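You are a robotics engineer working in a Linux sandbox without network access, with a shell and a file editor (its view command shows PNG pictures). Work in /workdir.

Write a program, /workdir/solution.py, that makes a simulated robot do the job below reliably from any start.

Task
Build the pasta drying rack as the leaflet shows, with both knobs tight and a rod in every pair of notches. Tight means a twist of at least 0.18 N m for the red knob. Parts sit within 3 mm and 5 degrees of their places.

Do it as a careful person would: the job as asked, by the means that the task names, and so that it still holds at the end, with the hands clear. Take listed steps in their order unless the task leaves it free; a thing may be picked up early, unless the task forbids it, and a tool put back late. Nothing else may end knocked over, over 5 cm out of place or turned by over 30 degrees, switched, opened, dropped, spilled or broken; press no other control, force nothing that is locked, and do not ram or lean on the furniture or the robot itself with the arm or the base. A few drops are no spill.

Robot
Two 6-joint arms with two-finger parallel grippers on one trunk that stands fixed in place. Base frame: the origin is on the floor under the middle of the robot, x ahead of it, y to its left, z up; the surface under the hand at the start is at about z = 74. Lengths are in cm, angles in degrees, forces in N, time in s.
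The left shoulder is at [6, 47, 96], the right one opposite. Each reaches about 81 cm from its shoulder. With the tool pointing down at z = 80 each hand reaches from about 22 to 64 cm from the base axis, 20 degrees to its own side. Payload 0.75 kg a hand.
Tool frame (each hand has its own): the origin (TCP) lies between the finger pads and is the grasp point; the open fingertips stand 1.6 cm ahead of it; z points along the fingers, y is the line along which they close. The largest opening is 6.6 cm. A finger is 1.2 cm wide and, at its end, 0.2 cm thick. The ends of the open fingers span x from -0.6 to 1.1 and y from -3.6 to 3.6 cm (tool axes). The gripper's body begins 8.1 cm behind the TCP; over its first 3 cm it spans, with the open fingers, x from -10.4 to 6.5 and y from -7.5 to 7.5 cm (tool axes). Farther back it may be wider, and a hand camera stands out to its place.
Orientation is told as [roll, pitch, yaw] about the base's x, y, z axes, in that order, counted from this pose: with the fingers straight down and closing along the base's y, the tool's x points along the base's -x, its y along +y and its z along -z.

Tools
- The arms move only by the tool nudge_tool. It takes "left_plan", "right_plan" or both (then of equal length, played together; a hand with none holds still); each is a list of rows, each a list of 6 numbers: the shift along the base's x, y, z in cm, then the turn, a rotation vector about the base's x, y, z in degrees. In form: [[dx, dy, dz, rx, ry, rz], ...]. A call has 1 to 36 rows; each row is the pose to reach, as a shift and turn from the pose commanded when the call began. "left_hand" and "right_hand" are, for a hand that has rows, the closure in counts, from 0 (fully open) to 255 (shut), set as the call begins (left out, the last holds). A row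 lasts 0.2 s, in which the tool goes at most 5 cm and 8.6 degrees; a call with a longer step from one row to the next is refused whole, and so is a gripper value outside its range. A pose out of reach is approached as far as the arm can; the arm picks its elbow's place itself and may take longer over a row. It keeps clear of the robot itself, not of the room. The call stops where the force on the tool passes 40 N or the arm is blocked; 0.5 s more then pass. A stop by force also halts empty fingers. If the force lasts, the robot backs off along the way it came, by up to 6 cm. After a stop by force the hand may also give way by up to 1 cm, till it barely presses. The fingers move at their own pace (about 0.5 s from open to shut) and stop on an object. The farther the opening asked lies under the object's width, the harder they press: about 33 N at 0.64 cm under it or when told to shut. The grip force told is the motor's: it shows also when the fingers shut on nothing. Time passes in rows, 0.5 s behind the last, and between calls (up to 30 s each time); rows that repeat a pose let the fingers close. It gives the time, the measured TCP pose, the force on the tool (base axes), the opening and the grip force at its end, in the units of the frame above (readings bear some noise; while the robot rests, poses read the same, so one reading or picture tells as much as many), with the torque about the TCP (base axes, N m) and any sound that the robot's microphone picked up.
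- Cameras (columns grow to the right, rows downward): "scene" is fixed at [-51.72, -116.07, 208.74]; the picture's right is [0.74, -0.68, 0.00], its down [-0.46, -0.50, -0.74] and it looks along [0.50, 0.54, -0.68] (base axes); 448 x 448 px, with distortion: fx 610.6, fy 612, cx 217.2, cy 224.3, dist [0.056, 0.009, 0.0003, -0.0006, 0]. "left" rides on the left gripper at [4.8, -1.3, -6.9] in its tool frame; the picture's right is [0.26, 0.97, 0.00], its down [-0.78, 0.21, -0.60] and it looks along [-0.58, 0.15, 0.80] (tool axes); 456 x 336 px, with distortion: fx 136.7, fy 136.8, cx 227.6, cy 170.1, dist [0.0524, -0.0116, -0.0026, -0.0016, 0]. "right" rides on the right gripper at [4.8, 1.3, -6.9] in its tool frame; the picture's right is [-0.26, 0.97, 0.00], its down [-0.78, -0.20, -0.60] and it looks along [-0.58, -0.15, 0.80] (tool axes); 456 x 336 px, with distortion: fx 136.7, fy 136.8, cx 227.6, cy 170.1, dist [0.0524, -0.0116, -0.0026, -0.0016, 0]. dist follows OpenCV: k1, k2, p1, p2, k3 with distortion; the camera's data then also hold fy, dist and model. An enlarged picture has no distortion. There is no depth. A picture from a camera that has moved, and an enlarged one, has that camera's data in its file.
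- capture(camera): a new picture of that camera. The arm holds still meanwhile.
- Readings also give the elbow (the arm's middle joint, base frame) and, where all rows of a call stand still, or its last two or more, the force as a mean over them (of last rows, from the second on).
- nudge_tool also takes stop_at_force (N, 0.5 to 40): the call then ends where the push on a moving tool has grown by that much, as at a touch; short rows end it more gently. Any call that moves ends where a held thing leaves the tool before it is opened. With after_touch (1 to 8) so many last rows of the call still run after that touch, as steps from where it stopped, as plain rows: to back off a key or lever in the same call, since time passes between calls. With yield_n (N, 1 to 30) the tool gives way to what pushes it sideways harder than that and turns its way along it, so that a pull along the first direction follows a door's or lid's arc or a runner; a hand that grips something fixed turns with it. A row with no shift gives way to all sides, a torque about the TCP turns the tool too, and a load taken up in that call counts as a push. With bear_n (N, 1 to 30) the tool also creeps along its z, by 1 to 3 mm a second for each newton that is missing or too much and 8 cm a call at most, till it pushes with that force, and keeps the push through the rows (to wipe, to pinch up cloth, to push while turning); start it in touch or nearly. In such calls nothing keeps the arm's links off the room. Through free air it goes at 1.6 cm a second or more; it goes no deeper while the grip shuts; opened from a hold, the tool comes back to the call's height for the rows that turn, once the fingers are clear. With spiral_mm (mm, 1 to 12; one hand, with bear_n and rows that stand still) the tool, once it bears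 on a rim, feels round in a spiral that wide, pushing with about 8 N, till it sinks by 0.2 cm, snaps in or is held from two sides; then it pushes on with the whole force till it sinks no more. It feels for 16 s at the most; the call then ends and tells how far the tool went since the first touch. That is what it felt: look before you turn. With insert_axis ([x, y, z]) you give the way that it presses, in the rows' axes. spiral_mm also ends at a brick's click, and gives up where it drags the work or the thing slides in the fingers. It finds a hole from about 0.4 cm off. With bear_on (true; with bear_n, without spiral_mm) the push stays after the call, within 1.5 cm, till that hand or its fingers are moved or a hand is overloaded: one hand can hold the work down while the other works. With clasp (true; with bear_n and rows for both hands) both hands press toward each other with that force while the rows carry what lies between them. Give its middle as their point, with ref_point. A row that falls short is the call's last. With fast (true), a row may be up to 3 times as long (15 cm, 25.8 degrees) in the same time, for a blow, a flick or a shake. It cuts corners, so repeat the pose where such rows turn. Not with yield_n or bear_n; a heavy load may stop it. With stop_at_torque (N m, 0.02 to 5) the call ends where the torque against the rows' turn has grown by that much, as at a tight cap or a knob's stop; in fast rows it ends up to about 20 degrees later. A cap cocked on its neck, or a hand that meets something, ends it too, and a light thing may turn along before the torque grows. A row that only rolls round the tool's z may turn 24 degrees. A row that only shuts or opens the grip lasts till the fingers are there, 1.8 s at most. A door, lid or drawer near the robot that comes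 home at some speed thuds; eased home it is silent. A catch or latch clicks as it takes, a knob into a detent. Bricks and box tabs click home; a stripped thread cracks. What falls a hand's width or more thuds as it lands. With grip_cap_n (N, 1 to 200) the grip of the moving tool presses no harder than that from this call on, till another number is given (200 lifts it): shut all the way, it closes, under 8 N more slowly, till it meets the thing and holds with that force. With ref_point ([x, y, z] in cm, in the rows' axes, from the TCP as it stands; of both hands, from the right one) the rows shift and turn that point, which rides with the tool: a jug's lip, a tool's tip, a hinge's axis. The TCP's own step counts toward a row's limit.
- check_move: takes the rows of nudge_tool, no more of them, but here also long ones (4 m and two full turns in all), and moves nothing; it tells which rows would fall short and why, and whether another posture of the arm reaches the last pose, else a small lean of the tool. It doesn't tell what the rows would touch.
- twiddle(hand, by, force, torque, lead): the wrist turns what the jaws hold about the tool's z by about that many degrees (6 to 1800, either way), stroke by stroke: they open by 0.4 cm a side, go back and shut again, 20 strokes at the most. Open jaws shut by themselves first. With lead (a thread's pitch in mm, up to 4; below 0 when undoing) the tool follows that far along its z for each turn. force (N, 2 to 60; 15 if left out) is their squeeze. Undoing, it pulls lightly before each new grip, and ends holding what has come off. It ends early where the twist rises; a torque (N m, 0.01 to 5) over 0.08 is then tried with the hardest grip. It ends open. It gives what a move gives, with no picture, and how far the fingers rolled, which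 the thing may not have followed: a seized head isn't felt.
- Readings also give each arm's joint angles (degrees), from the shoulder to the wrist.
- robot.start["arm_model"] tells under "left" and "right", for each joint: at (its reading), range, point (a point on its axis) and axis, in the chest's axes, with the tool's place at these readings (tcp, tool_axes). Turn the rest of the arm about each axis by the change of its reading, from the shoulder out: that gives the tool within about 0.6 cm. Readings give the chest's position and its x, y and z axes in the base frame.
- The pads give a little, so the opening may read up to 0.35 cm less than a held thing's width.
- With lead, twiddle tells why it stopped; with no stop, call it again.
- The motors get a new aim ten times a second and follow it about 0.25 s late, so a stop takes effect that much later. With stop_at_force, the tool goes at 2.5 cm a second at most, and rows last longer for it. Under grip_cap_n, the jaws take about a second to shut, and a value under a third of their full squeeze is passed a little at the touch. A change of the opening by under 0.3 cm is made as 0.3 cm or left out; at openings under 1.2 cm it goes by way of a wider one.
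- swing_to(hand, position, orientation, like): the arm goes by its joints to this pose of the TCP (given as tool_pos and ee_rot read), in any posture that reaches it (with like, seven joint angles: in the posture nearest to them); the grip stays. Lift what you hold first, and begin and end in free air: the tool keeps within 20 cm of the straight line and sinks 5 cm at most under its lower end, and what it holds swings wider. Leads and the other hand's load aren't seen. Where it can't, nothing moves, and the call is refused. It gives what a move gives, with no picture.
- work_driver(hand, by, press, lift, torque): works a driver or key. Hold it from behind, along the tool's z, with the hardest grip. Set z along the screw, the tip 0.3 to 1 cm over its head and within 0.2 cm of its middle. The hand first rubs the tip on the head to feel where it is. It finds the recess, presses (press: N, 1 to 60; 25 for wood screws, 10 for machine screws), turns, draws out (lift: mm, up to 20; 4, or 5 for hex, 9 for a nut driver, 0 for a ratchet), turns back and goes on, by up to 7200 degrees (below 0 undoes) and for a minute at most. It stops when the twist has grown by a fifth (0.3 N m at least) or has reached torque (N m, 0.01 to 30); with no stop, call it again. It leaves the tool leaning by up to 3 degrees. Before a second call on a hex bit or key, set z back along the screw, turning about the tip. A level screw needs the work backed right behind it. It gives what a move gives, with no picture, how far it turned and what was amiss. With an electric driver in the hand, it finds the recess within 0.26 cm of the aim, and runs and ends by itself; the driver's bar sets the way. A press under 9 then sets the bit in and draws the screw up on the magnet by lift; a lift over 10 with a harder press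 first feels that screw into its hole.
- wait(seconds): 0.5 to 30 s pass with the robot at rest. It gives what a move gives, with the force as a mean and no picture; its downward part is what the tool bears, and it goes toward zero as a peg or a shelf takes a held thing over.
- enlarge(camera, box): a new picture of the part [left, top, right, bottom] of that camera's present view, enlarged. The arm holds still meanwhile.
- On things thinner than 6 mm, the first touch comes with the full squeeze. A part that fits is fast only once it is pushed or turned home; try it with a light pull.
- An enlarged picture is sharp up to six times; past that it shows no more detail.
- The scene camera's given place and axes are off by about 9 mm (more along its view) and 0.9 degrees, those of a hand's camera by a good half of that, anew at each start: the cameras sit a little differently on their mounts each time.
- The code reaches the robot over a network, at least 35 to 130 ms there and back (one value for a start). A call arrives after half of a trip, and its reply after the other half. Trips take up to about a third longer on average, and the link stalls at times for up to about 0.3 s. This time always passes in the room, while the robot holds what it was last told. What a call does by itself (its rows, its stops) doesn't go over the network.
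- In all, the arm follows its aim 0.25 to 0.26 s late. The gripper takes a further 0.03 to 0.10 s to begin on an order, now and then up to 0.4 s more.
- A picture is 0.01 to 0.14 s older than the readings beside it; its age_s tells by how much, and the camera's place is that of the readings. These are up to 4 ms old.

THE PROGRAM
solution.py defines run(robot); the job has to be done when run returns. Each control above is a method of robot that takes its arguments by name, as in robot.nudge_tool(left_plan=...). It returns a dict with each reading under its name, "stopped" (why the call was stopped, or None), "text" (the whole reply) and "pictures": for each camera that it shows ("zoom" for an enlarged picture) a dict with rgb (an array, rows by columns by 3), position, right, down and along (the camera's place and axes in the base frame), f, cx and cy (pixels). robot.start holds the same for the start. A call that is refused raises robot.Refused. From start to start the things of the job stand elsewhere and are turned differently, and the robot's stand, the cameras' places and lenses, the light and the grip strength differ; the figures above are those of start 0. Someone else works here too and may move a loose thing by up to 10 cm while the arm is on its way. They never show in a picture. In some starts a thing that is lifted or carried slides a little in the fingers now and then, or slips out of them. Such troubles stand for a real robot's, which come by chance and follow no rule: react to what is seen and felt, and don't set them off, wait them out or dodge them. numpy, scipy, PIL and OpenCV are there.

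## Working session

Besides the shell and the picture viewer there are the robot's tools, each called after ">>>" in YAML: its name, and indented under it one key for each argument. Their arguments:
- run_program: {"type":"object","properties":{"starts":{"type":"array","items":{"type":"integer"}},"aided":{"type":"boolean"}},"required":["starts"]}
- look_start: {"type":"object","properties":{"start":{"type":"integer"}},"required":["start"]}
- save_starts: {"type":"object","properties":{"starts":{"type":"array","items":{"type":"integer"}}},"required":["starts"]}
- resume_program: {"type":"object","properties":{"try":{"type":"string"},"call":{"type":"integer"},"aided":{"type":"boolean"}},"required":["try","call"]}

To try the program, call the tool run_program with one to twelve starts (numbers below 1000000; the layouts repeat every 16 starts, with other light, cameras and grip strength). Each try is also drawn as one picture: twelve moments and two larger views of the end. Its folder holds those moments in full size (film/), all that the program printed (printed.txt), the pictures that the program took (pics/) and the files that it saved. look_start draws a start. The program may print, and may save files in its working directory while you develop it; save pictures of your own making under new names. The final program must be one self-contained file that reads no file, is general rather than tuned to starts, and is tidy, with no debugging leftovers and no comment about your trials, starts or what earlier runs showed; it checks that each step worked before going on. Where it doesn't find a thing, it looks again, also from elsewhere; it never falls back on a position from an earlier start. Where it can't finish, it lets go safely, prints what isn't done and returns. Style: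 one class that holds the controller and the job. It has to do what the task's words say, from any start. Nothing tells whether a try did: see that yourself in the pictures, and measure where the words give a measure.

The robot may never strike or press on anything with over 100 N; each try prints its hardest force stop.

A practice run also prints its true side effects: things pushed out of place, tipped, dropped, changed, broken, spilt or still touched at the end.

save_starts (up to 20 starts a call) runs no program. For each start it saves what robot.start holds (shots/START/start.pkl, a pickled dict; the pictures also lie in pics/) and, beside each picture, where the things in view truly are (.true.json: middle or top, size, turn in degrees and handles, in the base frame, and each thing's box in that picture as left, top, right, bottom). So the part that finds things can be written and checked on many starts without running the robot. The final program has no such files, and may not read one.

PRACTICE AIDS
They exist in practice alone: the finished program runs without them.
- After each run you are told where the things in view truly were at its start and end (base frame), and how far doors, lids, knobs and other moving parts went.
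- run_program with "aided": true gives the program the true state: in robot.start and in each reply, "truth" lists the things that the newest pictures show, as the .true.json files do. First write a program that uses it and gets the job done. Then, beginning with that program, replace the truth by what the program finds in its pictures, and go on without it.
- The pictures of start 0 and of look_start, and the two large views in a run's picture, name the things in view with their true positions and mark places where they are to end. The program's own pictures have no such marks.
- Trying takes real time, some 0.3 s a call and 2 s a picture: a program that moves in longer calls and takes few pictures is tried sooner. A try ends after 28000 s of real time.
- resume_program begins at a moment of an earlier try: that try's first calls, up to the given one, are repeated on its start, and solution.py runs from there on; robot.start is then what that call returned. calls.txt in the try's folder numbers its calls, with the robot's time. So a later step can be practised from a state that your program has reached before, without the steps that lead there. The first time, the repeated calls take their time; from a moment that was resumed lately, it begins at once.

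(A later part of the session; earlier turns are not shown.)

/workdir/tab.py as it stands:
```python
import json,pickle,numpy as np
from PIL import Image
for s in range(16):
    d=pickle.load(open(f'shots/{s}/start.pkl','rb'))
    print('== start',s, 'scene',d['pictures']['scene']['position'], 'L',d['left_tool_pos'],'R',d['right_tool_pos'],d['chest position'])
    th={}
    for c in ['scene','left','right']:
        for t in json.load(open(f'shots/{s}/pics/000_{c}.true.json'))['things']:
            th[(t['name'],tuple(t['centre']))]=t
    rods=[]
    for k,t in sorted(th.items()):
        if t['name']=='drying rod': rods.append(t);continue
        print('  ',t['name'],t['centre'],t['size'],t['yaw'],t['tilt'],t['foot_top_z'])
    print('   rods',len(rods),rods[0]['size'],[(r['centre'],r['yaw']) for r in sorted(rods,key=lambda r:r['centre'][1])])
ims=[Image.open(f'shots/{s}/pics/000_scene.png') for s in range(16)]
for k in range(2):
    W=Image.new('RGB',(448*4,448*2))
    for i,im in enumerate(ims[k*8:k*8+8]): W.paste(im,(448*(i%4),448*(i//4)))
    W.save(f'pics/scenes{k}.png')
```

View /workdir/pics/scenes0.png

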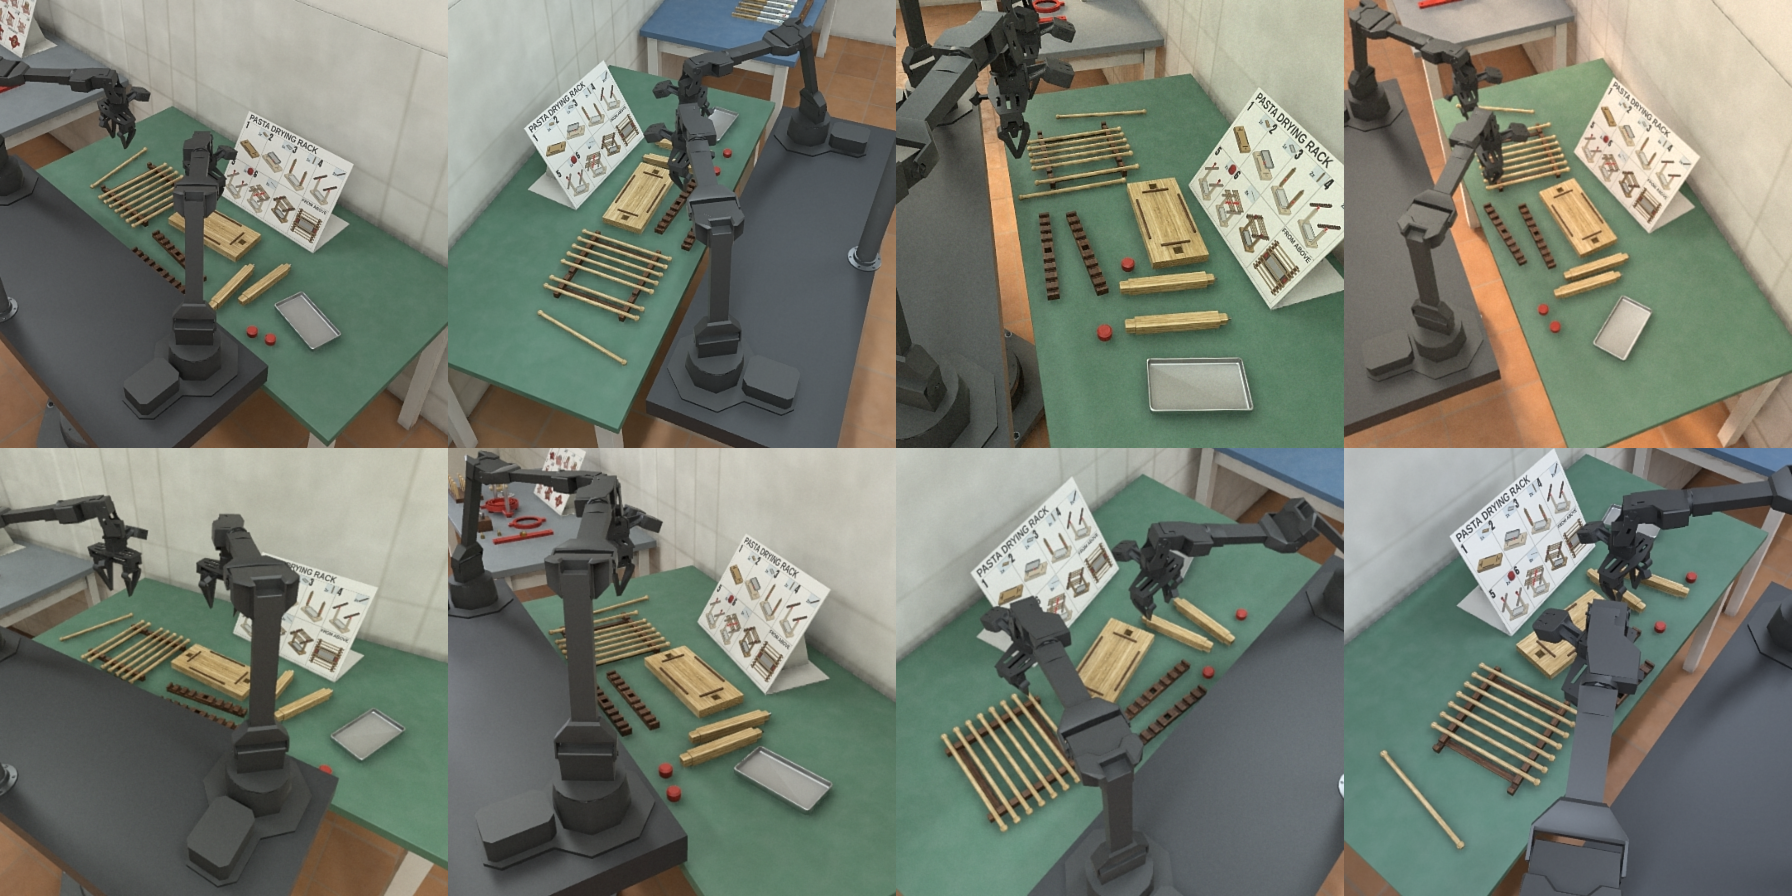

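```bash
cd /workdir; cat > solution.py <<'E'
import numpy as np, pickle
from PIL import Image
def run(robot):
    boxes={'leaf':[290,80,448,238],'leaf2':[290,160,448,318],'l1':[320,100,395,175],'l2':[373,130,448,205],'l3':[295,160,370,235],'l4':[345,200,448,303],
     'base':[220,170,325,275],'bear':[125,200,230,305],'up':[215,245,340,345],'knob':[190,315,230,355],'tray':[240,330,370,430],'rods':[115,100,260,210]}
    for k,b in boxes.items():
        r=robot.enlarge(camera='scene',box=b)
        p=r['pictures']['zoom']
        print(k,p['rgb'].shape,{a:v for a,v in p.items() if a!='rgb'})
        Image.fromarray(p['rgb']).save(f'z_{k}.png')
    print(r['text'])
    print(r.keys())
    print(r.get('truth'))
E
```

```text
(no output)
```

>>> run_program:
  starts: [2]
  aided: true

```text
start 2: the program ran to its end; ended at 3 s after 12 calls; force stops 0; side effects: none; picture: runs/003_start2/film.png
truly, at the start (base frame, cm): rack base middle [58.6, -6.7, 75.5], turned 87.0 degrees; flour tray middle [50.6, -48.8, 74.9], turned 166.0 degrees; square upright middle [53.2, -25.7, 75.3], turned -98.0 degrees; notched bearer middle [29.2, -9.8, 74.9], turned -94.0 degrees; square upright middle [51.8, -35.6, 75.3], turned -99.0 degrees; notched bearer middle [37.7, -11.2, 74.9], turned -85.0 degrees; drying rod middle [54.8, 45.4, 74.7], turned 171.0 degrees; drying rod middle [44.0, 34.5, 75.6], turned 0.0 degrees; drying rod middle [44.0, 31.3, 75.6], turned 0.0 degrees; drying rod middle [44.0, 28.1, 75.6], turned 0.0 degrees; drying rod middle [44.0, 24.9, 75.6], turned 0.0 degrees; drying rod middle [44.0, 21.7, 75.6], turned 0.0 degrees; drying rod middle [39.1, 11.4, 74.7], turned 0.0 degrees; drying rod middle [44.0, 15.3, 75.6], turned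 0.0 degrees; red knob middle [46.0, -18.2, 75.1], turned 46.0 degrees; red knob middle [36.8, -34.1, 75.1], turned -7.0 degrees
truly, at the end (base frame, cm): rack base middle [58.6, -6.7, 75.5], turned 87.0 degrees; flour tray middle [50.6, -48.8, 74.9], turned 166.0 degrees; square upright middle [53.2, -25.7, 75.3], turned -98.0 degrees; notched bearer middle [29.2, -9.8, 74.9], turned -94.0 degrees; square upright middle [51.8, -35.6, 75.3], turned -99.0 degrees; notched bearer middle [37.7, -11.2, 74.9], turned -85.0 degrees; drying rod middle [54.8, 45.4, 74.7], turned 171.0 degrees; drying rod middle [44.0, 34.5, 75.6], turned 0.0 degrees; drying rod middle [44.0, 31.3, 75.6], turned 0.0 degrees; drying rod middle [44.0, 28.1, 75.6], turned 0.0 degrees; drying rod middle [44.0, 24.9, 75.6], turned 0.0 degrees; drying rod middle [44.0, 21.7, 75.6], turned 0.0 degrees; drying rod middle [39.1, 11.4, 74.7], turned 0.0 degrees; drying rod middle [44.0, 15.3, 75.6], turned 0.0 degrees; red knob middle [46.0, -18.2, 75.1], turned 46.0 degrees; red knob middle [36.8, -34.1, 75.1], turned -7.0 degrees
array([ 26.82, -84.45, 155.8 ]), 'right': array([ 0.9696, -0.2446,  0.    ]), 'down': array([-0.1738, -0.6888, -0.7039]), 'along': array([ 0.1722,  0.6825, -0.7103]), 'f': 1457.6, 'cx': 315.3, 'cy': 437.0, 'age_s': 0.024}
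3.10 times; it has an f, cx and cy of its own
dict_keys(['stopped', 'text', '3.10 times; it has an f, cx and cy of its own', 'truth', 'pictures'])
[{'name': 'rack base', 'centre': [58.6, -6.7, 75.5], 'size': [28.0, 13.0, 3.1], 'yaw': 87.0, 'tilt': 0, 'foot_top_z': [74.0, 77.1]}, {'name': 'flour tray', 'centre': [50.6, -48.8, 74.9], 'size': [18.0, 10.0, 1.8], 'yaw': 166.0, 'tilt': 0, 'foot_top_z': [74.0, 75.8]}, {'name': 'square upright', 'centre': [53.2, -25.7, 75.3], 'size': [2.6, 2.6, 21.5], 'yaw': -98.0, 'tilt': 90, 'foot_top_z': [74.0, 76.6]}, {'name': 'notched bearer', 'centre': [29.2, -9.8, 74.9], 'size': [25.8, 2.6, 1.8], 'yaw': -94.0, 'tilt': 0, 'foot_top_z': [74.0, 75.8]}, {'name': 'square upright', 'centre': [51.8, -35.6, 75.3], 'size': [2.6, 2.6, 21.5], 'yaw': -99.0, 'tilt': 90, 'foot_top_z': [74.0, 76.6]}, {'name': 'notched bearer', 'centre': [37.7, -11.2, 74.9], 'size': [25.8, 2.6, 1.8], 'yaw': -85.0, 'tilt': 0, 'foot_top_z': [74.0, 75.8]}, {'name': 'drying rod', 'centre': [54.8, 45.4, 74.7], 'size': [29.2, 1.5, 1.5], 'yaw': 171.0, 'tilt': 0, 'foot_top_z': [74.0, 75.5]}, {'name': 'drying rod', 'centre': [44.0, 34.5, 75.6], 'size': [29.2, 1.5, 1.5], 'yaw': 0.0, 'tilt': 0, 'foot_top_z': [74.9, 76.3]}, {'name': 'drying rod', 'centre': [44.0, 31.3, 75.6], 'size': [29.2, 1.5, 1.5], 'yaw': 0.0, 'tilt': 0, 'foot_top_z': [74.9, 76.3]}, {'name': 'drying rod', 'centre': [44.0, 28.1, 75.6], 'size': [29.2, 1.5, 1.5], 'yaw': 0.0, 'tilt': 0, 'foot_top_z': [74.9, 76.3]}, {'name': 'drying rod', 'centre': [44.0, 24.9, 75.6], 'size': [29.2, 1.5, 1.5], 'yaw': 0.0, 'tilt': 0, 'foot_top_z': [74.9, 76.3]}, {'name': 'drying rod', 'centre': [44.0, 21.7, 75.6], 'size': [29.2, 1.5, 1.5], 'yaw': 0.0, 'tilt': 0, 'foot_top_z': [74.9, 76.3]}, {'name': 'drying rod', 'centre': [39.1, 11.4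, 74.7], 'size': [29.2, 1.5, 1.5], 'yaw': 0.0, 'tilt': 0, 'foot_top_z': [74.0, 75.5]}, {'name': 'drying rod', 'centre': [44.0, 15.3, 75.6], 'size': [29.2, 1.5, 1.5], 'yaw': 0.0, 'tilt': 0, 'foot_top_z': [74.9, 76.3]}, {'name': 'red knob', 'centre': [46.0, -18.2, 75.1], 'size': [3.0, 3.0, 2.2], 'yaw': 46.0, 'tilt': 0, 'foot_top_z': [74.0, 76.2]}, {'name': 'red knob', 'centre': [36.8, -34.1, 75.1], 'size': [3.0, 3.0, 2.2], 'yaw': -7.0, 'tilt': 0, 'foot_top_z': [74.0, 76.2]}]
```

```bash
cd /workdir; ls runs/003_start2 runs/003_start2/*; cat runs/003_start2/calls.txt; cd runs/003_start2; python3 -c "
from PIL import Image
def mont(names,out,n=3,s=600):
    W=Image.new('RGB',(s*n,s*((len(names)+n-1)//n)))
    for i,k in enumerate(names):
        im=Image.open(f'z_{k}.png'); r=s/max(im.size); im=im.resize((int(im.size[0]*r),int(im.size[1]*r)),Image.LANCZOS); W.paste(im,(s*(i%n),s*(i//n)))
    W.save(out)
mont(['leaf','leaf2','l1','l2','l3','l4'],'/workdir/pics/m1.png')
mont(['base','bear','up','knob','tray','rods'],'/workdir/pics/m2.png')
"
```

```text
runs/003_start2/calls.txt
runs/003_start2/film.png
runs/003_start2/printed.txt
runs/003_start2/solution.py
runs/003_start2/z_base.png
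runs/003_start2/z_bear.png
runs/003_start2/z_knob.png
runs/003_start2/z_l1.png
runs/003_start2/z_l2.png
runs/003_start2/z_l3.png
runs/003_start2/z_l4.png
runs/003_start2/z_leaf.png
runs/003_start2/z_leaf2.png
runs/003_start2/z_rods.png
runs/003_start2/z_tray.png
runs/003_start2/z_up.png

runs/003_start2:
calls.txt
film
film.png
pics
printed.txt
solution.py
z_base.png
z_bear.png
z_knob.png
z_l1.png
z_l2.png
z_l3.png
z_l4.png
z_leaf.png
z_leaf2.png
z_rods.png
z_tray.png
z_up.png

runs/003_start2/film:
00_0s.png
01_0s.png
02_0s.png
03_0s.png
04_0s.png
05_0s.png
06_3s.png
07_3s.png
08_3s.png
09_3s.png
10_3s.png
11_3s.png

runs/003_start2/pics:
000_left.json
000_left.png
000_right.json
000_right.png
000_scene.json
000_scene.png
001_zoom.json
001_zoom.png
002_zoom.json
002_zoom.png
003_zoom.json
003_zoom.png
004_zoom.json
004_zoom.png
005_zoom.json
005_zoom.png
006_zoom.json
006_zoom.png
007_zoom.json
007_zoom.png
008_zoom.json
008_zoom.png
009_zoom.json
009_zoom.png
010_zoom.json
010_zoom.png
011_zoom.json
011_zoom.png
012_zoom.json
012_zoom.png
1 0.1 s enlarge
2 0.2 s enlarge
3 0.4 s enlarge
4 0.6 s enlarge
5 0.8 s enlarge
6 1.0 s enlarge
7 1.2 s enlarge
8 1.5 s enlarge
9 1.8 s enlarge
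10 2.0 s enlarge
11 2.3 s enlarge
12 2.5 s enlarge
```

View /workdir/pics/m1.png

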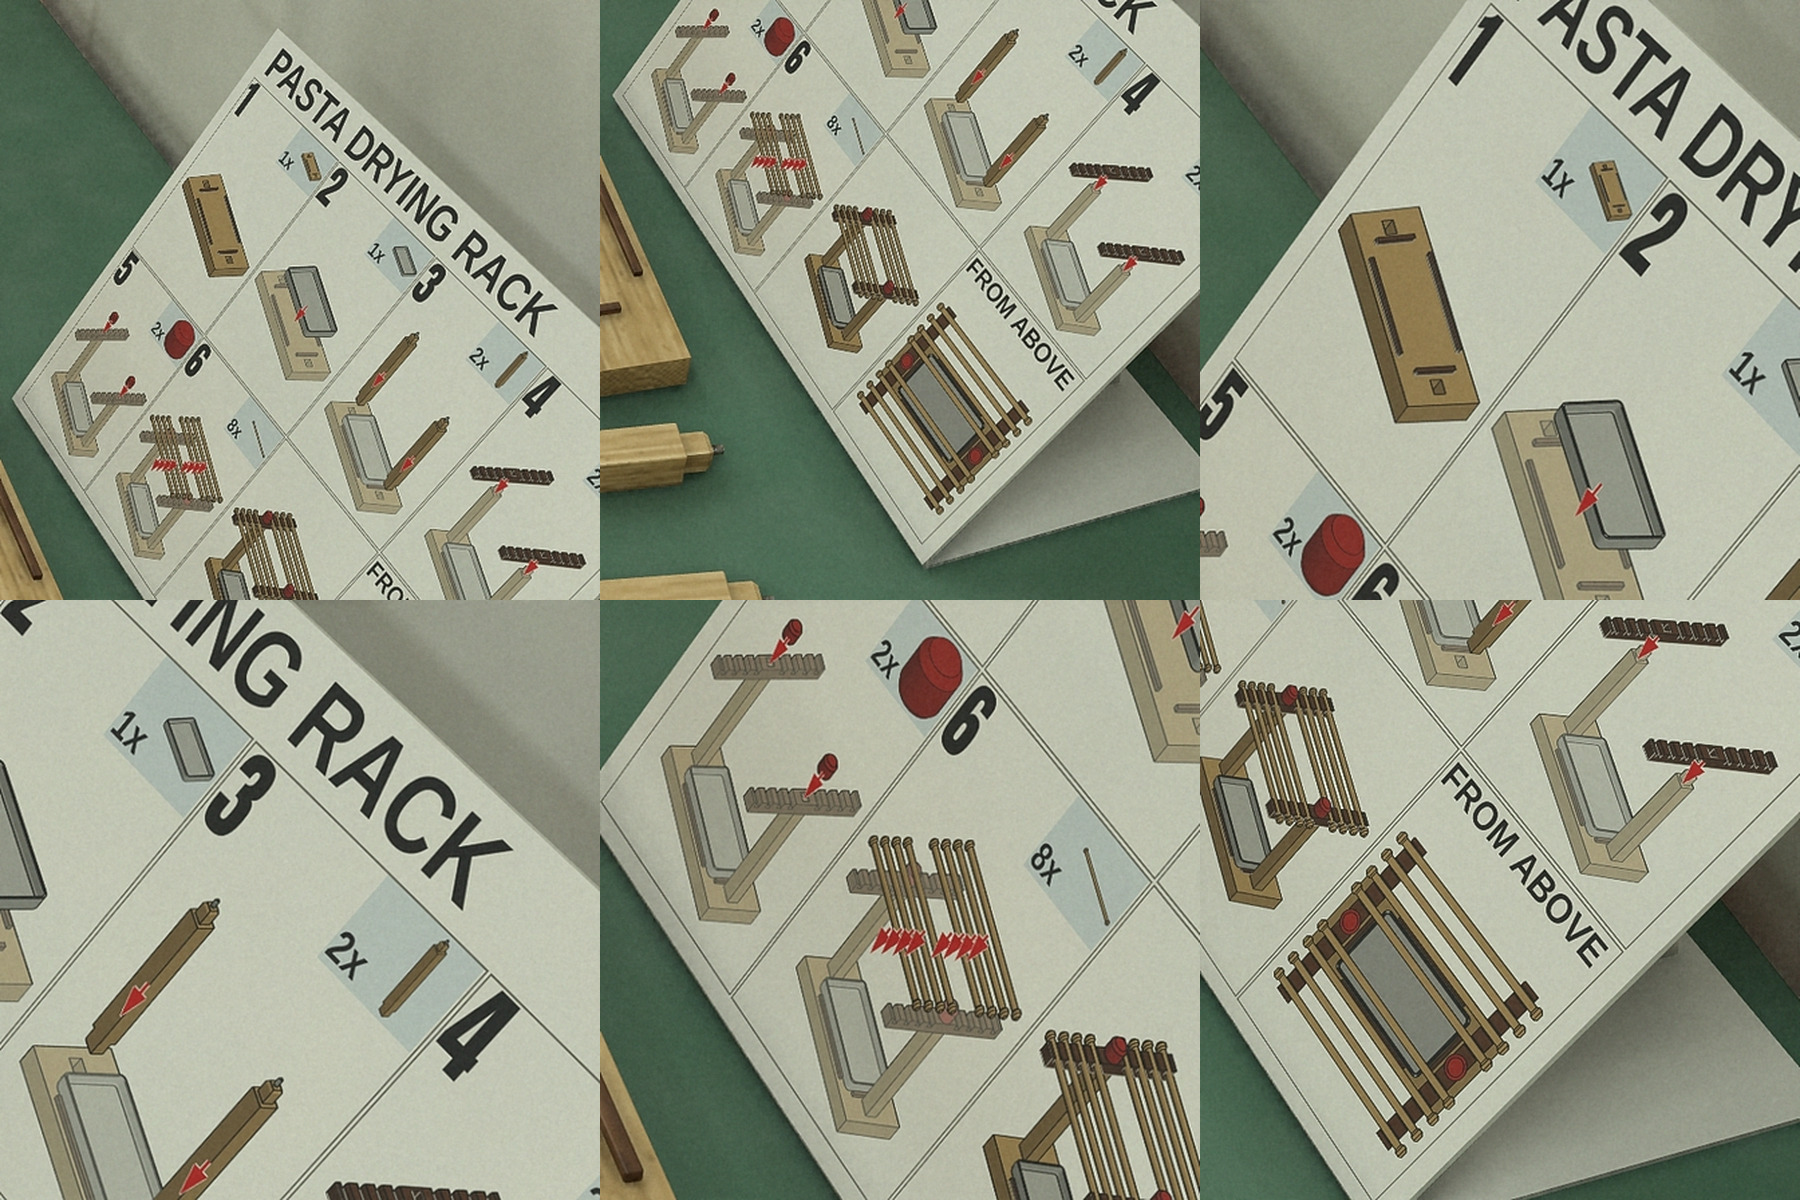

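View /workdir/pics/m2.png

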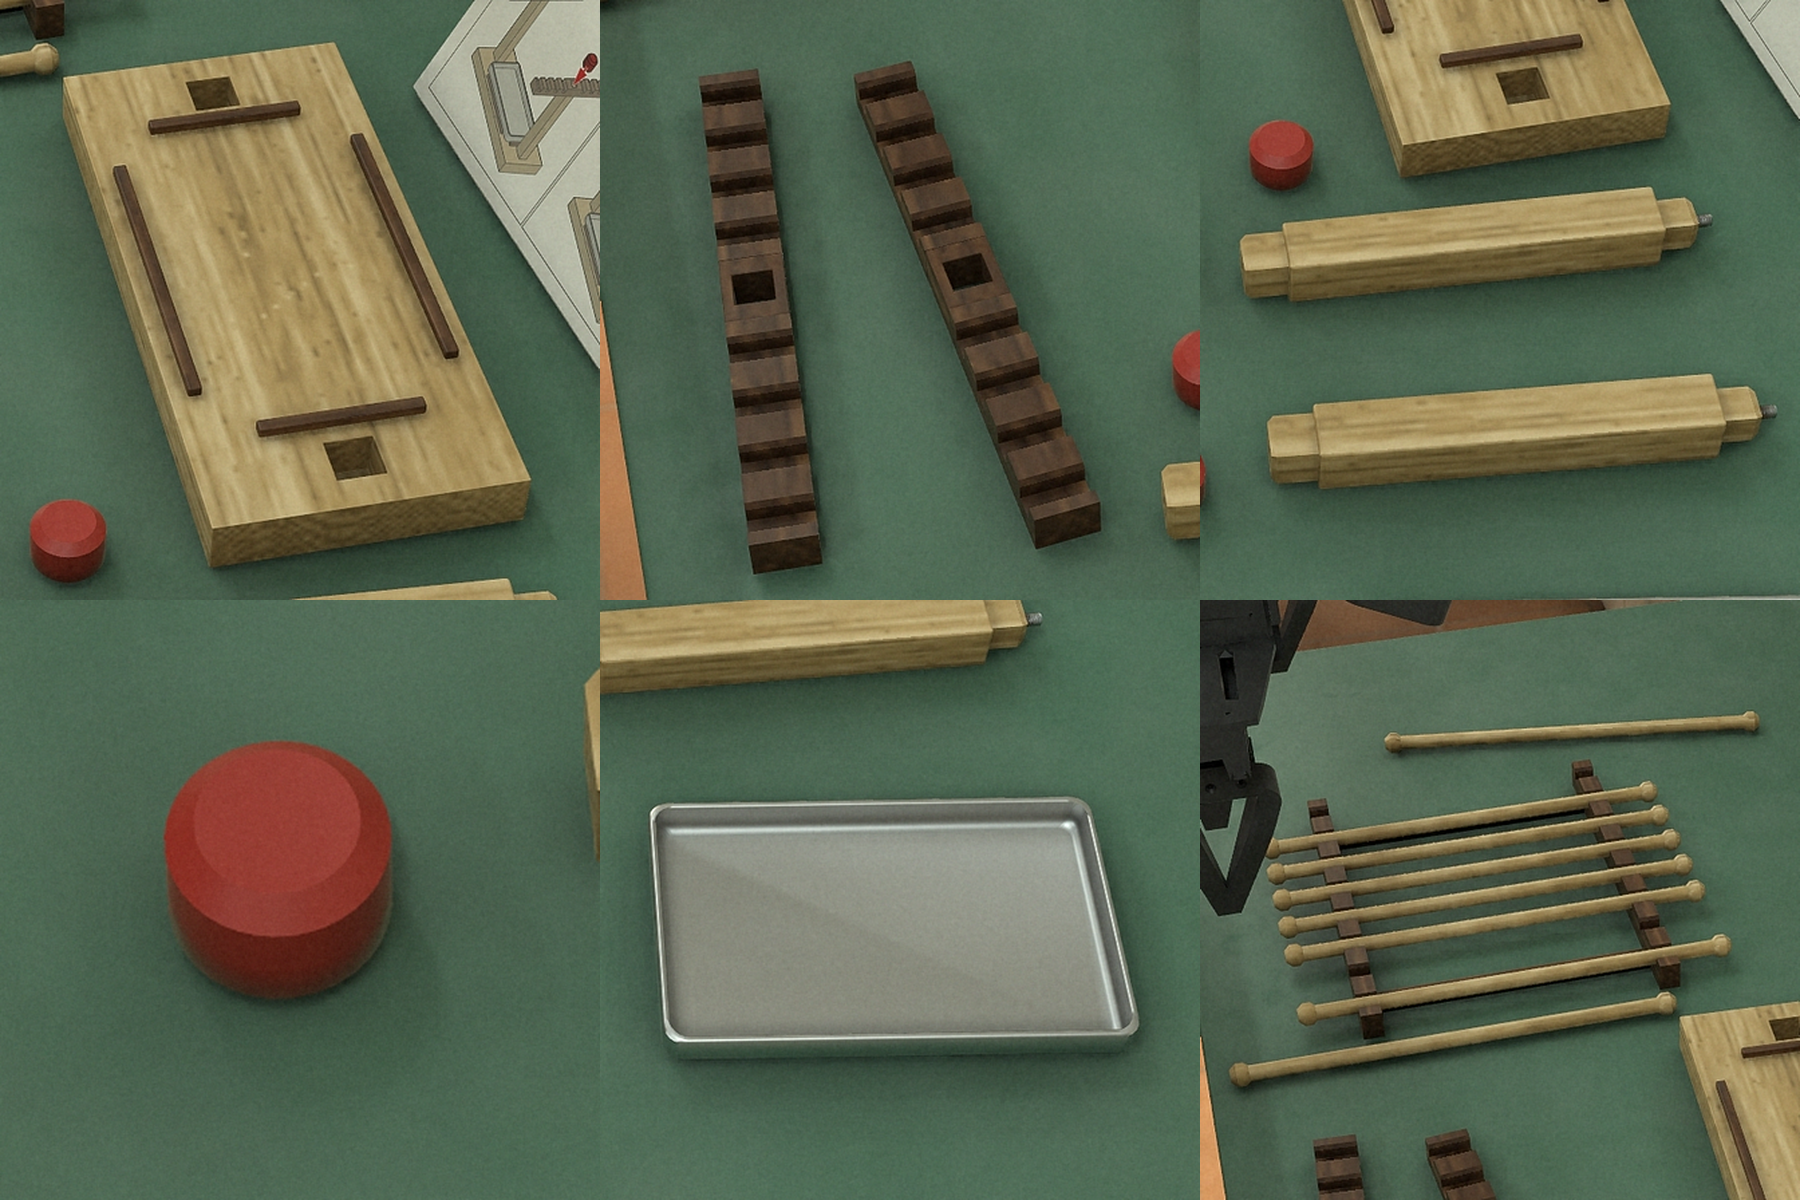

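```bash
cd /workdir; cat > solution.py <<'E'
import numpy as np, pickle, time, os, sys
from scipy.spatial.transform import Rotation as Rot
def run(robot):
    print(os.getcwd(), sys.version, os.cpu_count(), os.path.exists('/workdir/tab.py'), [a for a in dir(robot) if a[0]!='_'])
    log=[]
    def call(name,**k):
        t=time.time()
        r=getattr(robot,name)(**k)
        print(name,round(time.time()-t,2),list(r.get('pictures',{})), {c:p['rgb'].shape for c,p in r.get('pictures',{}).items()})
        log.append((name,k,r))
        return r
    r=call('nudge_tool',right_plan=[[0,0,1,0,0,0]])
    print(r['text'])
    r=call('enlarge',camera='right',box=[0,0,456,336]); print(r['text'],{a:v for a,v in r['pictures']['zoom'].items() if a!='rgb'})
    r=call('enlarge',camera='right',box=[150,30,370,250]); print(r['text'],{a:v for a,v in r['pictures']['zoom'].items() if a!='rgb'})
    r=call('enlarge',camera='right',box=[200,100,256,156]); print(r['text'],{a:v for a,v in r['pictures']['zoom'].items() if a!='rgb'})
    r=call('capture',camera='right'); print(r['text'])
    r=call('wait',seconds=0.5); print(r['text'])
    r=call('check_move',right_plan=[[30,20,0,0,0,0]]); print(r['text'], r.keys())
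    for d in [[0.1,0,0]]*4+[[-0.1,0,0]]*6+[[0,0.1,0]]*4+[[0,-0.1,0]]*6+[[0,0,0.1]]*4+[[0,0,-0.1]]*6:
        r=call('nudge_tool',right_plan=[d+[0,0,0]])
        print(d,r['time'],r['right_tool_pos'],r['right_ee_rot'],r['right_joint angles'],r['right_wrist_force'])
    r=call('nudge_tool',right_plan=[[0,0,0,0,0,0]]*4,right_hand=255)
    print(r['text'])
    r=call('enlarge',camera='right',box=[150,100,310,260])
    pickle.dump(log,open('log.pkl','wb'))
E
```

```text
(no output)
```

>>> run_program:
  starts: [0]

```text
start 0: the program ran to its end; ended at 27 s after 39 calls; force stops 0; side effects: none; picture: runs/004_start0/film.png
truly, at the start (base frame, cm): rack base middle [47.5, -8.9, 75.5], turned -83.0 degrees; flour tray middle [40.9, -53.6, 74.9], turned -103.0 degrees; square upright middle [34.9, -30.6, 75.3], turned -80.0 degrees; notched bearer middle [23.1, -11.3, 74.9], turned -89.0 degrees; square upright middle [42.8, -36.5, 75.3], turned -90.0 degrees; notched bearer middle [31.5, -9.8, 74.9], turned 84.0 degrees; drying rod middle [45.7, 39.5, 74.7], turned -170.0 degrees; drying rod middle [44.0, 28.8, 75.6], turned -2.0 degrees; drying rod middle [43.9, 25.6, 75.6], turned -2.0 degrees; drying rod middle [43.8, 22.4, 75.6], turned -2.0 degrees; drying rod middle [43.7, 19.2, 75.6], turned -2.0 degrees; drying rod middle [43.6, 16.0, 75.6], turned -2.0 degrees; drying rod middle [43.5, 12.8, 75.6], turned -2.0 degrees; drying rod middle [43.5, 9.6, 75.6], turned -2.0 degrees; red knob middle [28.8, -51.2, 75.1], turned 162.0 degrees; red knob middle [27.1, -46.1, 75.1], turned -177.0 degrees
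truly, at the end (base frame, cm): rack base middle [47.5, -8.9, 75.5], turned -83.0 degrees; flour tray middle [40.9, -53.6, 74.9], turned -103.0 degrees; square upright middle [34.9, -30.6, 75.3], turned -80.0 degrees; notched bearer middle [23.1, -11.3, 74.9], turned -89.0 degrees; square upright middle [42.8, -36.5, 75.3], turned -90.0 degrees; notched bearer middle [31.5, -9.8, 74.9], turned 84.0 degrees; drying rod middle [45.7, 39.5, 74.7], turned -170.0 degrees; drying rod middle [44.0, 28.8, 75.6], turned -2.0 degrees; drying rod middle [43.9, 25.6, 75.6], turned -2.0 degrees; drying rod middle [43.8, 22.4, 75.6], turned -2.0 degrees; drying rod middle [43.7, 19.2, 75.6], turned -2.0 degrees; drying rod middle [43.6, 16.0, 75.6], turned -2.0 degrees; drying rod middle [43.5, 12.8, 75.6], turned -2.0 degrees; drying rod middle [43.5, 9.6, 75.6], turned -2.0 degrees; red knob middle [28.8, -51.2, 75.1], turned 162.0 degrees; red knob middle [27.1, -46.1, 75.1], turned -177.0 degrees
tool 2.16 [] {}
[0, -0.1, 0] 17.0 [39.19, -13.26, 96.39] [-0.9, 0.9, 0.4] [45.5, 25.0, 0.0, 73.3, 0.0, 83.0, 45.1] [6.1, 5.8, 2.9]
nudge_tool 1.54 [] {}
[0, -0.1, 0] 17.7 [39.11, -13.4, 96.15] [-1.1, 1.1, 0.4] [45.4, 25.0, 0.0, 73.8, 0.0, 82.8, 45.0] [6.8, 6.0, 1.4]
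nudge_tool 1.62 [] {}
[0, 0, 0.1] 18.5 [39.12, -13.42, 96.15] [-1.1, 1.1, 0.4] [45.4, 25.0, 0.0, 73.8, 0.0, 82.8, 45.0] [3.2, 2.9, -2.3]
nudge_tool 1.63 [] {}
[0, 0, 0.1] 19.3 [39.11, -13.44, 96.17] [-1.2, 1.1, 0.4] [45.4, 24.9, 0.0, 73.8, 0.0, 82.9, 45.0] [2.2, 2.3, -2.4]
nudge_tool 1.64 [] {}
[0, 0, 0.1] 20.1 [39.11, -13.44, 96.19] [-1.1, 1.1, 0.4] [45.4, 24.9, 0.0, 73.8, 0.0, 82.9, 45.0] [1.4, 1.6, -2.3]
nudge_tool 1.44 [] {}
[0, 0, 0.1] 20.9 [39.07, -13.5, 96.23] [-1.3, 1.2, 0.4] [45.4, 24.9, 0.0, 73.7, 0.0, 83.1, 45.0] [0.3, 1.5, -2.7]
nudge_tool 1.6 [] {}
[0, 0, -0.1] 21.7 [39.08, -13.5, 96.25] [-1.2, 1.2, 0.4] [45.4, 24.9, 0.0, 73.7, 0.0, 83.1, 45.0] [4.2, 4.1, -1.1]
nudge_tool 2.22 [] {}
[0, 0, -0.1] 22.4 [39.08, -13.5, 96.27] [-1.2, 1.2, 0.4] [45.4, 24.9, 0.0, 73.7, 0.0, 83.1, 45.0] [4.8, 5.8, 0.1]
nudge_tool 1.47 [] {}
[0, 0, -0.1] 23.2 [39.1, -13.51, 96.28] [-1.2, 1.1, 0.4] [45.4, 24.9, 0.0, 73.7, 0.0, 83.1, 44.9] [4.6, 5.9, 0.9]
nudge_tool 1.7 [] {}
[0, 0, -0.1] 24.0 [39.12, -13.45, 96.27] [-1.1, 1.0, 0.4] [45.4, 24.8, 0.0, 73.8, 0.0, 82.9, 44.9] [5.5, 6.8, 0.6]
nudge_tool 1.69 [] {}
[0, 0, -0.1] 24.8 [39.14, -13.43, 96.27] [-1.0, 1.0, 0.4] [45.4, 24.8, 0.0, 73.8, 0.0, 82.8, 44.9] [5.8, 5.8, 2.4]
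nudge_tool 1.51 [] {}
[0, 0, -0.1] 25.5 [39.16, -13.42, 96.23] [-1.0, 0.9, 0.4] [45.4, 24.8, 0.0, 73.9, 0.0, 82.7, 44.9] [6.7, 6.4, 1.4]
nudge_tool 4.52 [] {}
time: 27.3
left_tool_pos: [31.73, 15.57, 105.8]
left_ee_rot: [0.8, 0.5, -0.1]
left_wrist_force: [0.6, 0.4, -0.6]
left_mean force: [-0.37, 0.61, -0.43]
left_moment: [-0.03, 0.02, -0.03]
left_opening: 6.6
left_grip_force: 0.0
left_joint angles: [50.7, 9.8, 0.0, 77.8, -0.1, 93.3, 50.5]
left_elbow: [13.0, 38.47, 124.49]
right_tool_pos: [39.17, -13.45, 96.19]
right_ee_rot: [-0.9, 0.9, 0.4]
right_wrist_force: [2.4, 2.2, -1.1]
right_mean force: [3.47, 3.69, -0.08]
right_moment: [0.16, -0.22, -0.03]
right_opening: 0.0
right_grip_force: 26.4
right_joint angles: [45.3, 24.8, 0.0, 74.0, 0.0, 82.5, 44.9]
right_elbow: [18.6, -34.2, 120.7]
right joints allow a turn about the tool's z of: [130.0, -220.0]
chest position: [-0.02, 0.01, 95.99]
chest axes: [[1.0, 0.0, 0.0], [0.0, 1.0, 0.0], [0.0, 0.0, 1.0]]
enlarge 1.52 ['zoom'] {'zoom': (334, 456, 3)}
```

```bash
cd /workdir; cat runs/004*/printed.txt; ls runs/004*/pics | head -30
```

```text
/workdir/runs/004_start0 3.13.15 (main, Aug  5 2026, 12:25:43) [GCC 15.3.0] 2 True ['Refused', 'start']
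nudge_tool 1.68 [] {}
time: 0.8
left_tool_pos: [31.7, 15.61, 105.75]
left_ee_rot: [0.8, 0.6, -0.1]
left_wrist_force: [-0.3, 0.4, -0.2]
left_moment: [-0.08, 0.02, -0.01]
left_opening: 6.6
left_grip_force: 0.1
left_joint angles: [50.7, 9.8, 0.0, 78.0, 0.0, 93.2, 50.5]
left_elbow: [12.91, 38.49, 124.59]
right_tool_pos: [39.29, -13.46, 96.14]
right_ee_rot: [-1.1, 1.0, 0.3]
right_wrist_force: [-1.7, -0.4, -3.6]
right_moment: [0.14, -0.18, 0.03]
right_opening: 6.6
right_grip_force: 0.2
right_joint angles: [45.3, 25.1, 0.0, 73.7, 0.0, 82.7, 44.9]
right_elbow: [18.69, -34.1, 120.59]
right joints allow a turn about the tool's z of: [130.0, -220.0]
chest position: [-0.02, 0.01, 95.99]
chest axes: [[1.0, 0.0, 0.0], [0.0, 1.0, 0.0], [0.0, 0.0, 1.0]]
enlarge 1.29 ['zoom'] {'zoom': (334, 456, 3)}
1.00 times; it has an f, cx and cy of its own {'position': array([ 34.62, -12.12, 103.13]), 'right': array([ 0.2504,  0.9679, -0.0219]), 'down': array([ 0.7866, -0.1902,  0.5873]), 'along': array([ 0.5643, -0.1644, -0.8091]), 'f': 137.0, 'cx': 224.9, 'cy': 165.8, 'age_s': 0.038}
enlarge 0.82 ['zoom'] {'zoom': (334, 456, 3)}
1.57 times; it has an f, cx and cy of its own {'position': array([ 34.62, -12.12, 103.13]), 'right': array([ 0.2504,  0.9679, -0.0219]), 'down': array([ 0.7866, -0.1903,  0.5874]), 'along': array([ 0.5643, -0.1644, -0.8091]), 'f': 215.0, 'cx': 179.9, 'cy': 210.0, 'age_s': 0.042}
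enlarge 0.73 ['zoom'] {'zoom': (334, 456, 3)}
6.09 times; it has an f, cx and cy of its own {'position': array([ 34.62, -12.12, 103.13]), 'right': array([ 0.2504,  0.9679, -0.0218]), 'down': array([ 0.7866, -0.1903,  0.5874]), 'along': array([ 0.5643, -0.1643, -0.8091]), 'f': 832.9, 'cx': 225.2, 'cy': 419.5, 'age_s': 0.032}
capture 0.71 ['right'] {'right': (336, 456, 3)}
taken
wait 2.18 [] {}
time: 2.2
left_tool_pos: [31.7, 15.61, 105.75]
left_ee_rot: [0.8, 0.6, -0.1]
left_wrist_force: [-0.2, -0.9, 0.2]
left_mean force: [0.26, 0.08, -0.09]
left_moment: [-0.09, 0.01, -0.01]
left_opening: 6.6
left_grip_force: 0.1
left_joint angles: [50.7, 9.8, 0.0, 78.0, 0.0, 93.2, 50.5]
left_elbow: [12.91, 38.49, 124.59]
right_tool_pos: [39.3, -13.45, 96.18]
right_ee_rot: [-1.0, 0.9, 0.3]
right_wrist_force: [-2.1, -1.1, -3.2]
right_mean force: [-1.0, -1.01, -3.23]
right_moment: [0.15, -0.17, -0.04]
right_opening: 6.6
right_grip_force: 0.0
right_joint angles: [45.3, 25.1, 0.0, 73.6, 0.0, 82.8, 44.9]
right_elbow: [18.71, -34.1, 120.71]
chest position: [-0.02, 0.01, 95.99]
chest axes: [[1.0, 0.0, 0.0], [0.0, 1.0, 0.0], [0.0, 0.0, 1.0]]
check_move 0.28 [] {}
right hand would fall short: row 1 (row 1: the arm is stretched; short by 26.7 cm and 0.0 degrees; no clear posture reaches the last pose from here) dict_keys(['stopped', 'text', 'right hand would fall short', 'pictures'])
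nudge_tool 1.36 [] {}
[0.1, 0, 0] 3.0 [39.36, -13.36, 96.35] [-0.9, 0.8, 0.3] [45.3, 25.1, 0.0, 73.2, 0.0, 82.9, 44.9] [-2.7, -3.0, -2.7]
nudge_tool 1.46 [] {}
[0.1, 0, 0] 3.8 [39.36, -13.36, 96.37] [-0.9, 0.8, 0.3] [45.3, 25.0, 0.0, 73.2, 0.0, 82.9, 44.9] [-2.3, -2.7, -3.3]
nudge_tool 1.27 [] {}
[0.1, 0, 0] 4.6 [39.45, -13.3, 96.53] [-0.7, 0.6, 0.4] [45.2, 25.0, 0.0, 72.9, 0.0, 83.0, 44.8] [-4.2, -4.0, -2.6]
nudge_tool 1.6 [] {}
[0.1, 0, 0] 5.3 [39.65, -13.31, 96.79] [-0.5, 0.4, 0.3] [45.0, 25.0, 0.0, 72.4, 0.0, 83.2, 44.7] [-5.1, -5.3, -2.4]
nudge_tool 2.25 [] {}
[-0.1, 0, 0] 6.1 [39.66, -13.31, 96.79] [-0.5, 0.4, 0.3] [45.0, 25.1, 0.0, 72.4, 0.0, 83.2, 44.7] [-1.8, -1.7, 1.1]
nudge_tool 1.61 [] {}
[-0.1, 0, 0] 6.9 [39.66, -13.31, 96.79] [-0.5, 0.4, 0.3] [45.0, 25.1, 0.0, 72.4, 0.0, 83.2, 44.7] [-0.6, -1.2, -0.3]
nudge_tool 1.56 [] {}
[-0.1, 0, 0] 7.7 [39.65, -13.31, 96.79] [-0.5, 0.4, 0.3] [45.0, 25.1, 0.0, 72.4, 0.0, 83.2, 44.7] [2.4, 2.4, 1.6]
nudge_tool 1.45 [] {}
[-0.1, 0, 0] 8.4 [39.59, -13.39, 96.64] [-0.7, 0.6, 0.3] [45.1, 25.1, 0.0, 72.7, 0.0, 83.2, 44.7] [4.8, 4.5, 2.0]
nudge_tool 1.44 [] {}
[-0.1, 0, 0] 9.2 [39.56, -13.37, 96.63] [-0.7, 0.6, 0.3] [45.1, 25.1, 0.0, 72.7, 0.0, 83.2, 44.7] [4.7, 3.2, 2.7]
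nudge_tool 1.48 [] {}
[-0.1, 0, 0] 10.0 [39.41, -13.44, 96.44] [-0.9, 0.8, 0.3] [45.1, 25.0, 0.0, 73.1, 0.0, 83.1, 44.8] [6.0, 5.4, 1.5]
nudge_tool 1.36 [] {}
[0, 0.1, 0] 10.8 [39.31, -13.33, 96.45] [-0.9, 0.8, 0.4] [45.3, 25.0, 0.0, 73.1, 0.0, 83.1, 44.9] [2.6, 3.0, 0.2]
nudge_tool 2.24 [] {}
[0, 0.1, 0] 11.6 [39.28, -13.3, 96.45] [-0.9, 0.8, 0.4] [45.4, 25.0, 0.0, 73.1, 0.0, 83.1, 45.0] [-0.9, -1.9, -2.1]
nudge_tool 1.65 [] {}
[0, 0.1, 0] 12.3 [39.31, -13.22, 96.53] [-0.7, 0.7, 0.4] [45.4, 25.0, 0.0, 72.9, 0.0, 83.1, 45.0] [-3.6, -4.1, -3.3]
nudge_tool 1.64 [] {}
[0, 0.1, 0] 13.1 [39.28, -13.18, 96.54] [-0.7, 0.6, 0.4] [45.5, 25.0, 0.0, 72.9, 0.0, 83.1, 45.1] [-2.5, -2.4, -2.1]
nudge_tool 1.61 [] {}
[0, -0.1, 0] 13.9 [39.28, -13.17, 96.55] [-0.7, 0.6, 0.4] [45.5, 25.0, 0.0, 72.9, 0.0, 83.1, 45.1] [-2.6, -2.4, -2.5]
nudge_tool 1.66 [] {}
[0, -0.1, 0] 14.7 [39.28, -13.17, 96.56] [-0.7, 0.6, 0.4] [45.5, 25.0, 0.0, 72.9, 0.0, 83.1, 45.1] [2.0, 1.4, 0.5]
nudge_tool 1.56 [] {}
[0, -0.1, 0] 15.4 [39.27, -13.18, 96.54] [-0.7, 0.7, 0.4] [45.5, 25.0, 0.0, 72.9, 0.0, 83.1, 45.1] [3.5, 4.6, 1.0]
nudge_tool 1.71 [] {}
[0, -0.1, 0] 16.2 [39.19, -13.22, 96.43] [-0.9, 0.8, 0.4] [45.5, 25.0, 0.0, 73.2, 0.0, 83.1, 45.1] [5.3, 6.4, 0.4]
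nudge_tool 2.16 [] {}
[0, -0.1, 0] 17.0 [39.19, -13.26, 96.39] [-0.9, 0.9, 0.4] [45.5, 25.0, 0.0, 73.3, 0.0, 83.0, 45.1] [6.1, 5.8, 2.9]
nudge_tool 1.54 [] {}
[0, -0.1, 0] 17.7 [39.11, -13.4, 96.15] [-1.1, 1.1, 0.4] [45.4, 25.0, 0.0, 73.8, 0.0, 82.8, 45.0] [6.8, 6.0, 1.4]
nudge_tool 1.62 [] {}
[0, 0, 0.1] 18.5 [39.12, -13.42, 96.15] [-1.1, 1.1, 0.4] [45.4, 25.0, 0.0, 73.8, 0.0, 82.8, 45.0] [3.2, 2.9, -2.3]
nudge_tool 1.63 [] {}
[0, 0, 0.1] 19.3 [39.11, -13.44, 96.17] [-1.2, 1.1, 0.4] [45.4, 24.9, 0.0, 73.8, 0.0, 82.9, 45.0] [2.2, 2.3, -2.4]
nudge_tool 1.64 [] {}
[0, 0, 0.1] 20.1 [39.11, -13.44, 96.19] [-1.1, 1.1, 0.4] [45.4, 24.9, 0.0, 73.8, 0.0, 82.9, 45.0] [1.4, 1.6, -2.3]
nudge_tool 1.44 [] {}
[0, 0, 0.1] 20.9 [39.07, -13.5, 96.23] [-1.3, 1.2, 0.4] [45.4, 24.9, 0.0, 73.7, 0.0, 83.1, 45.0] [0.3, 1.5, -2.7]
nudge_tool 1.6 [] {}
[0, 0, -0.1] 21.7 [39.08, -13.5, 96.25] [-1.2, 1.2, 0.4] [45.4, 24.9, 0.0, 73.7, 0.0, 83.1, 45.0] [4.2, 4.1, -1.1]
nudge_tool 2.22 [] {}
[0, 0, -0.1] 22.4 [39.08, -13.5, 96.27] [-1.2, 1.2, 0.4] [45.4, 24.9, 0.0, 73.7, 0.0, 83.1, 45.0] [4.8, 5.8, 0.1]
nudge_tool 1.47 [] {}
[0, 0, -0.1] 23.2 [39.1, -13.51, 96.28] [-1.2, 1.1, 0.4] [45.4, 24.9, 0.0, 73.7, 0.0, 83.1, 44.9] [4.6, 5.9, 0.9]
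nudge_tool 1.7 [] {}
[0, 0, -0.1] 24.0 [39.12, -13.45, 96.27] [-1.1, 1.0, 0.4] [45.4, 24.8, 0.0, 73.8, 0.0, 82.9, 44.9] [5.5, 6.8, 0.6]
nudge_tool 1.69 [] {}
[0, 0, -0.1] 24.8 [39.14, -13.43, 96.27] [-1.0, 1.0, 0.4] [45.4, 24.8, 0.0, 73.8, 0.0, 82.8, 44.9] [5.8, 5.8, 2.4]
nudge_tool 1.51 [] {}
[0, 0, -0.1] 25.5 [39.16, -13.42, 96.23] [-1.0, 0.9, 0.4] [45.4, 24.8, 0.0, 73.9, 0.0, 82.7, 44.9] [6.7, 6.4, 1.4]
nudge_tool 4.52 [] {}
time: 27.3
left_tool_pos: [31.73, 15.57, 105.8]
left_ee_rot: [0.8, 0.5, -0.1]
left_wrist_force: [0.6, 0.4, -0.6]
left_mean force: [-0.37, 0.61, -0.43]
left_moment: [-0.03, 0.02, -0.03]
left_opening: 6.6
left_grip_force: 0.0
left_joint angles: [50.7, 9.8, 0.0, 77.8, -0.1, 93.3, 50.5]
left_elbow: [13.0, 38.47, 124.49]
right_tool_pos: [39.17, -13.45, 96.19]
right_ee_rot: [-0.9, 0.9, 0.4]
right_wrist_force: [2.4, 2.2, -1.1]
right_mean force: [3.47, 3.69, -0.08]
right_moment: [0.16, -0.22, -0.03]
right_opening: 0.0
right_grip_force: 26.4
right_joint angles: [45.3, 24.8, 0.0, 74.0, 0.0, 82.5, 44.9]
right_elbow: [18.6, -34.2, 120.7]
right joints allow a turn about the tool's z of: [130.0, -220.0]
chest position: [-0.02, 0.01, 95.99]
chest axes: [[1.0, 0.0, 0.0], [0.0, 1.0, 0.0], [0.0, 0.0, 1.0]]
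enlarge 1.52 ['zoom'] {'zoom': (334, 456, 3)}
000_left.json
000_left.png
000_right.json
000_right.png
000_scene.json
000_scene.png
002_zoom.json
002_zoom.png
003_zoom.json
003_zoom.png
004_zoom.json
004_zoom.png
005_right.json
005_right.png
044_zoom.json
044_zoom.png
```

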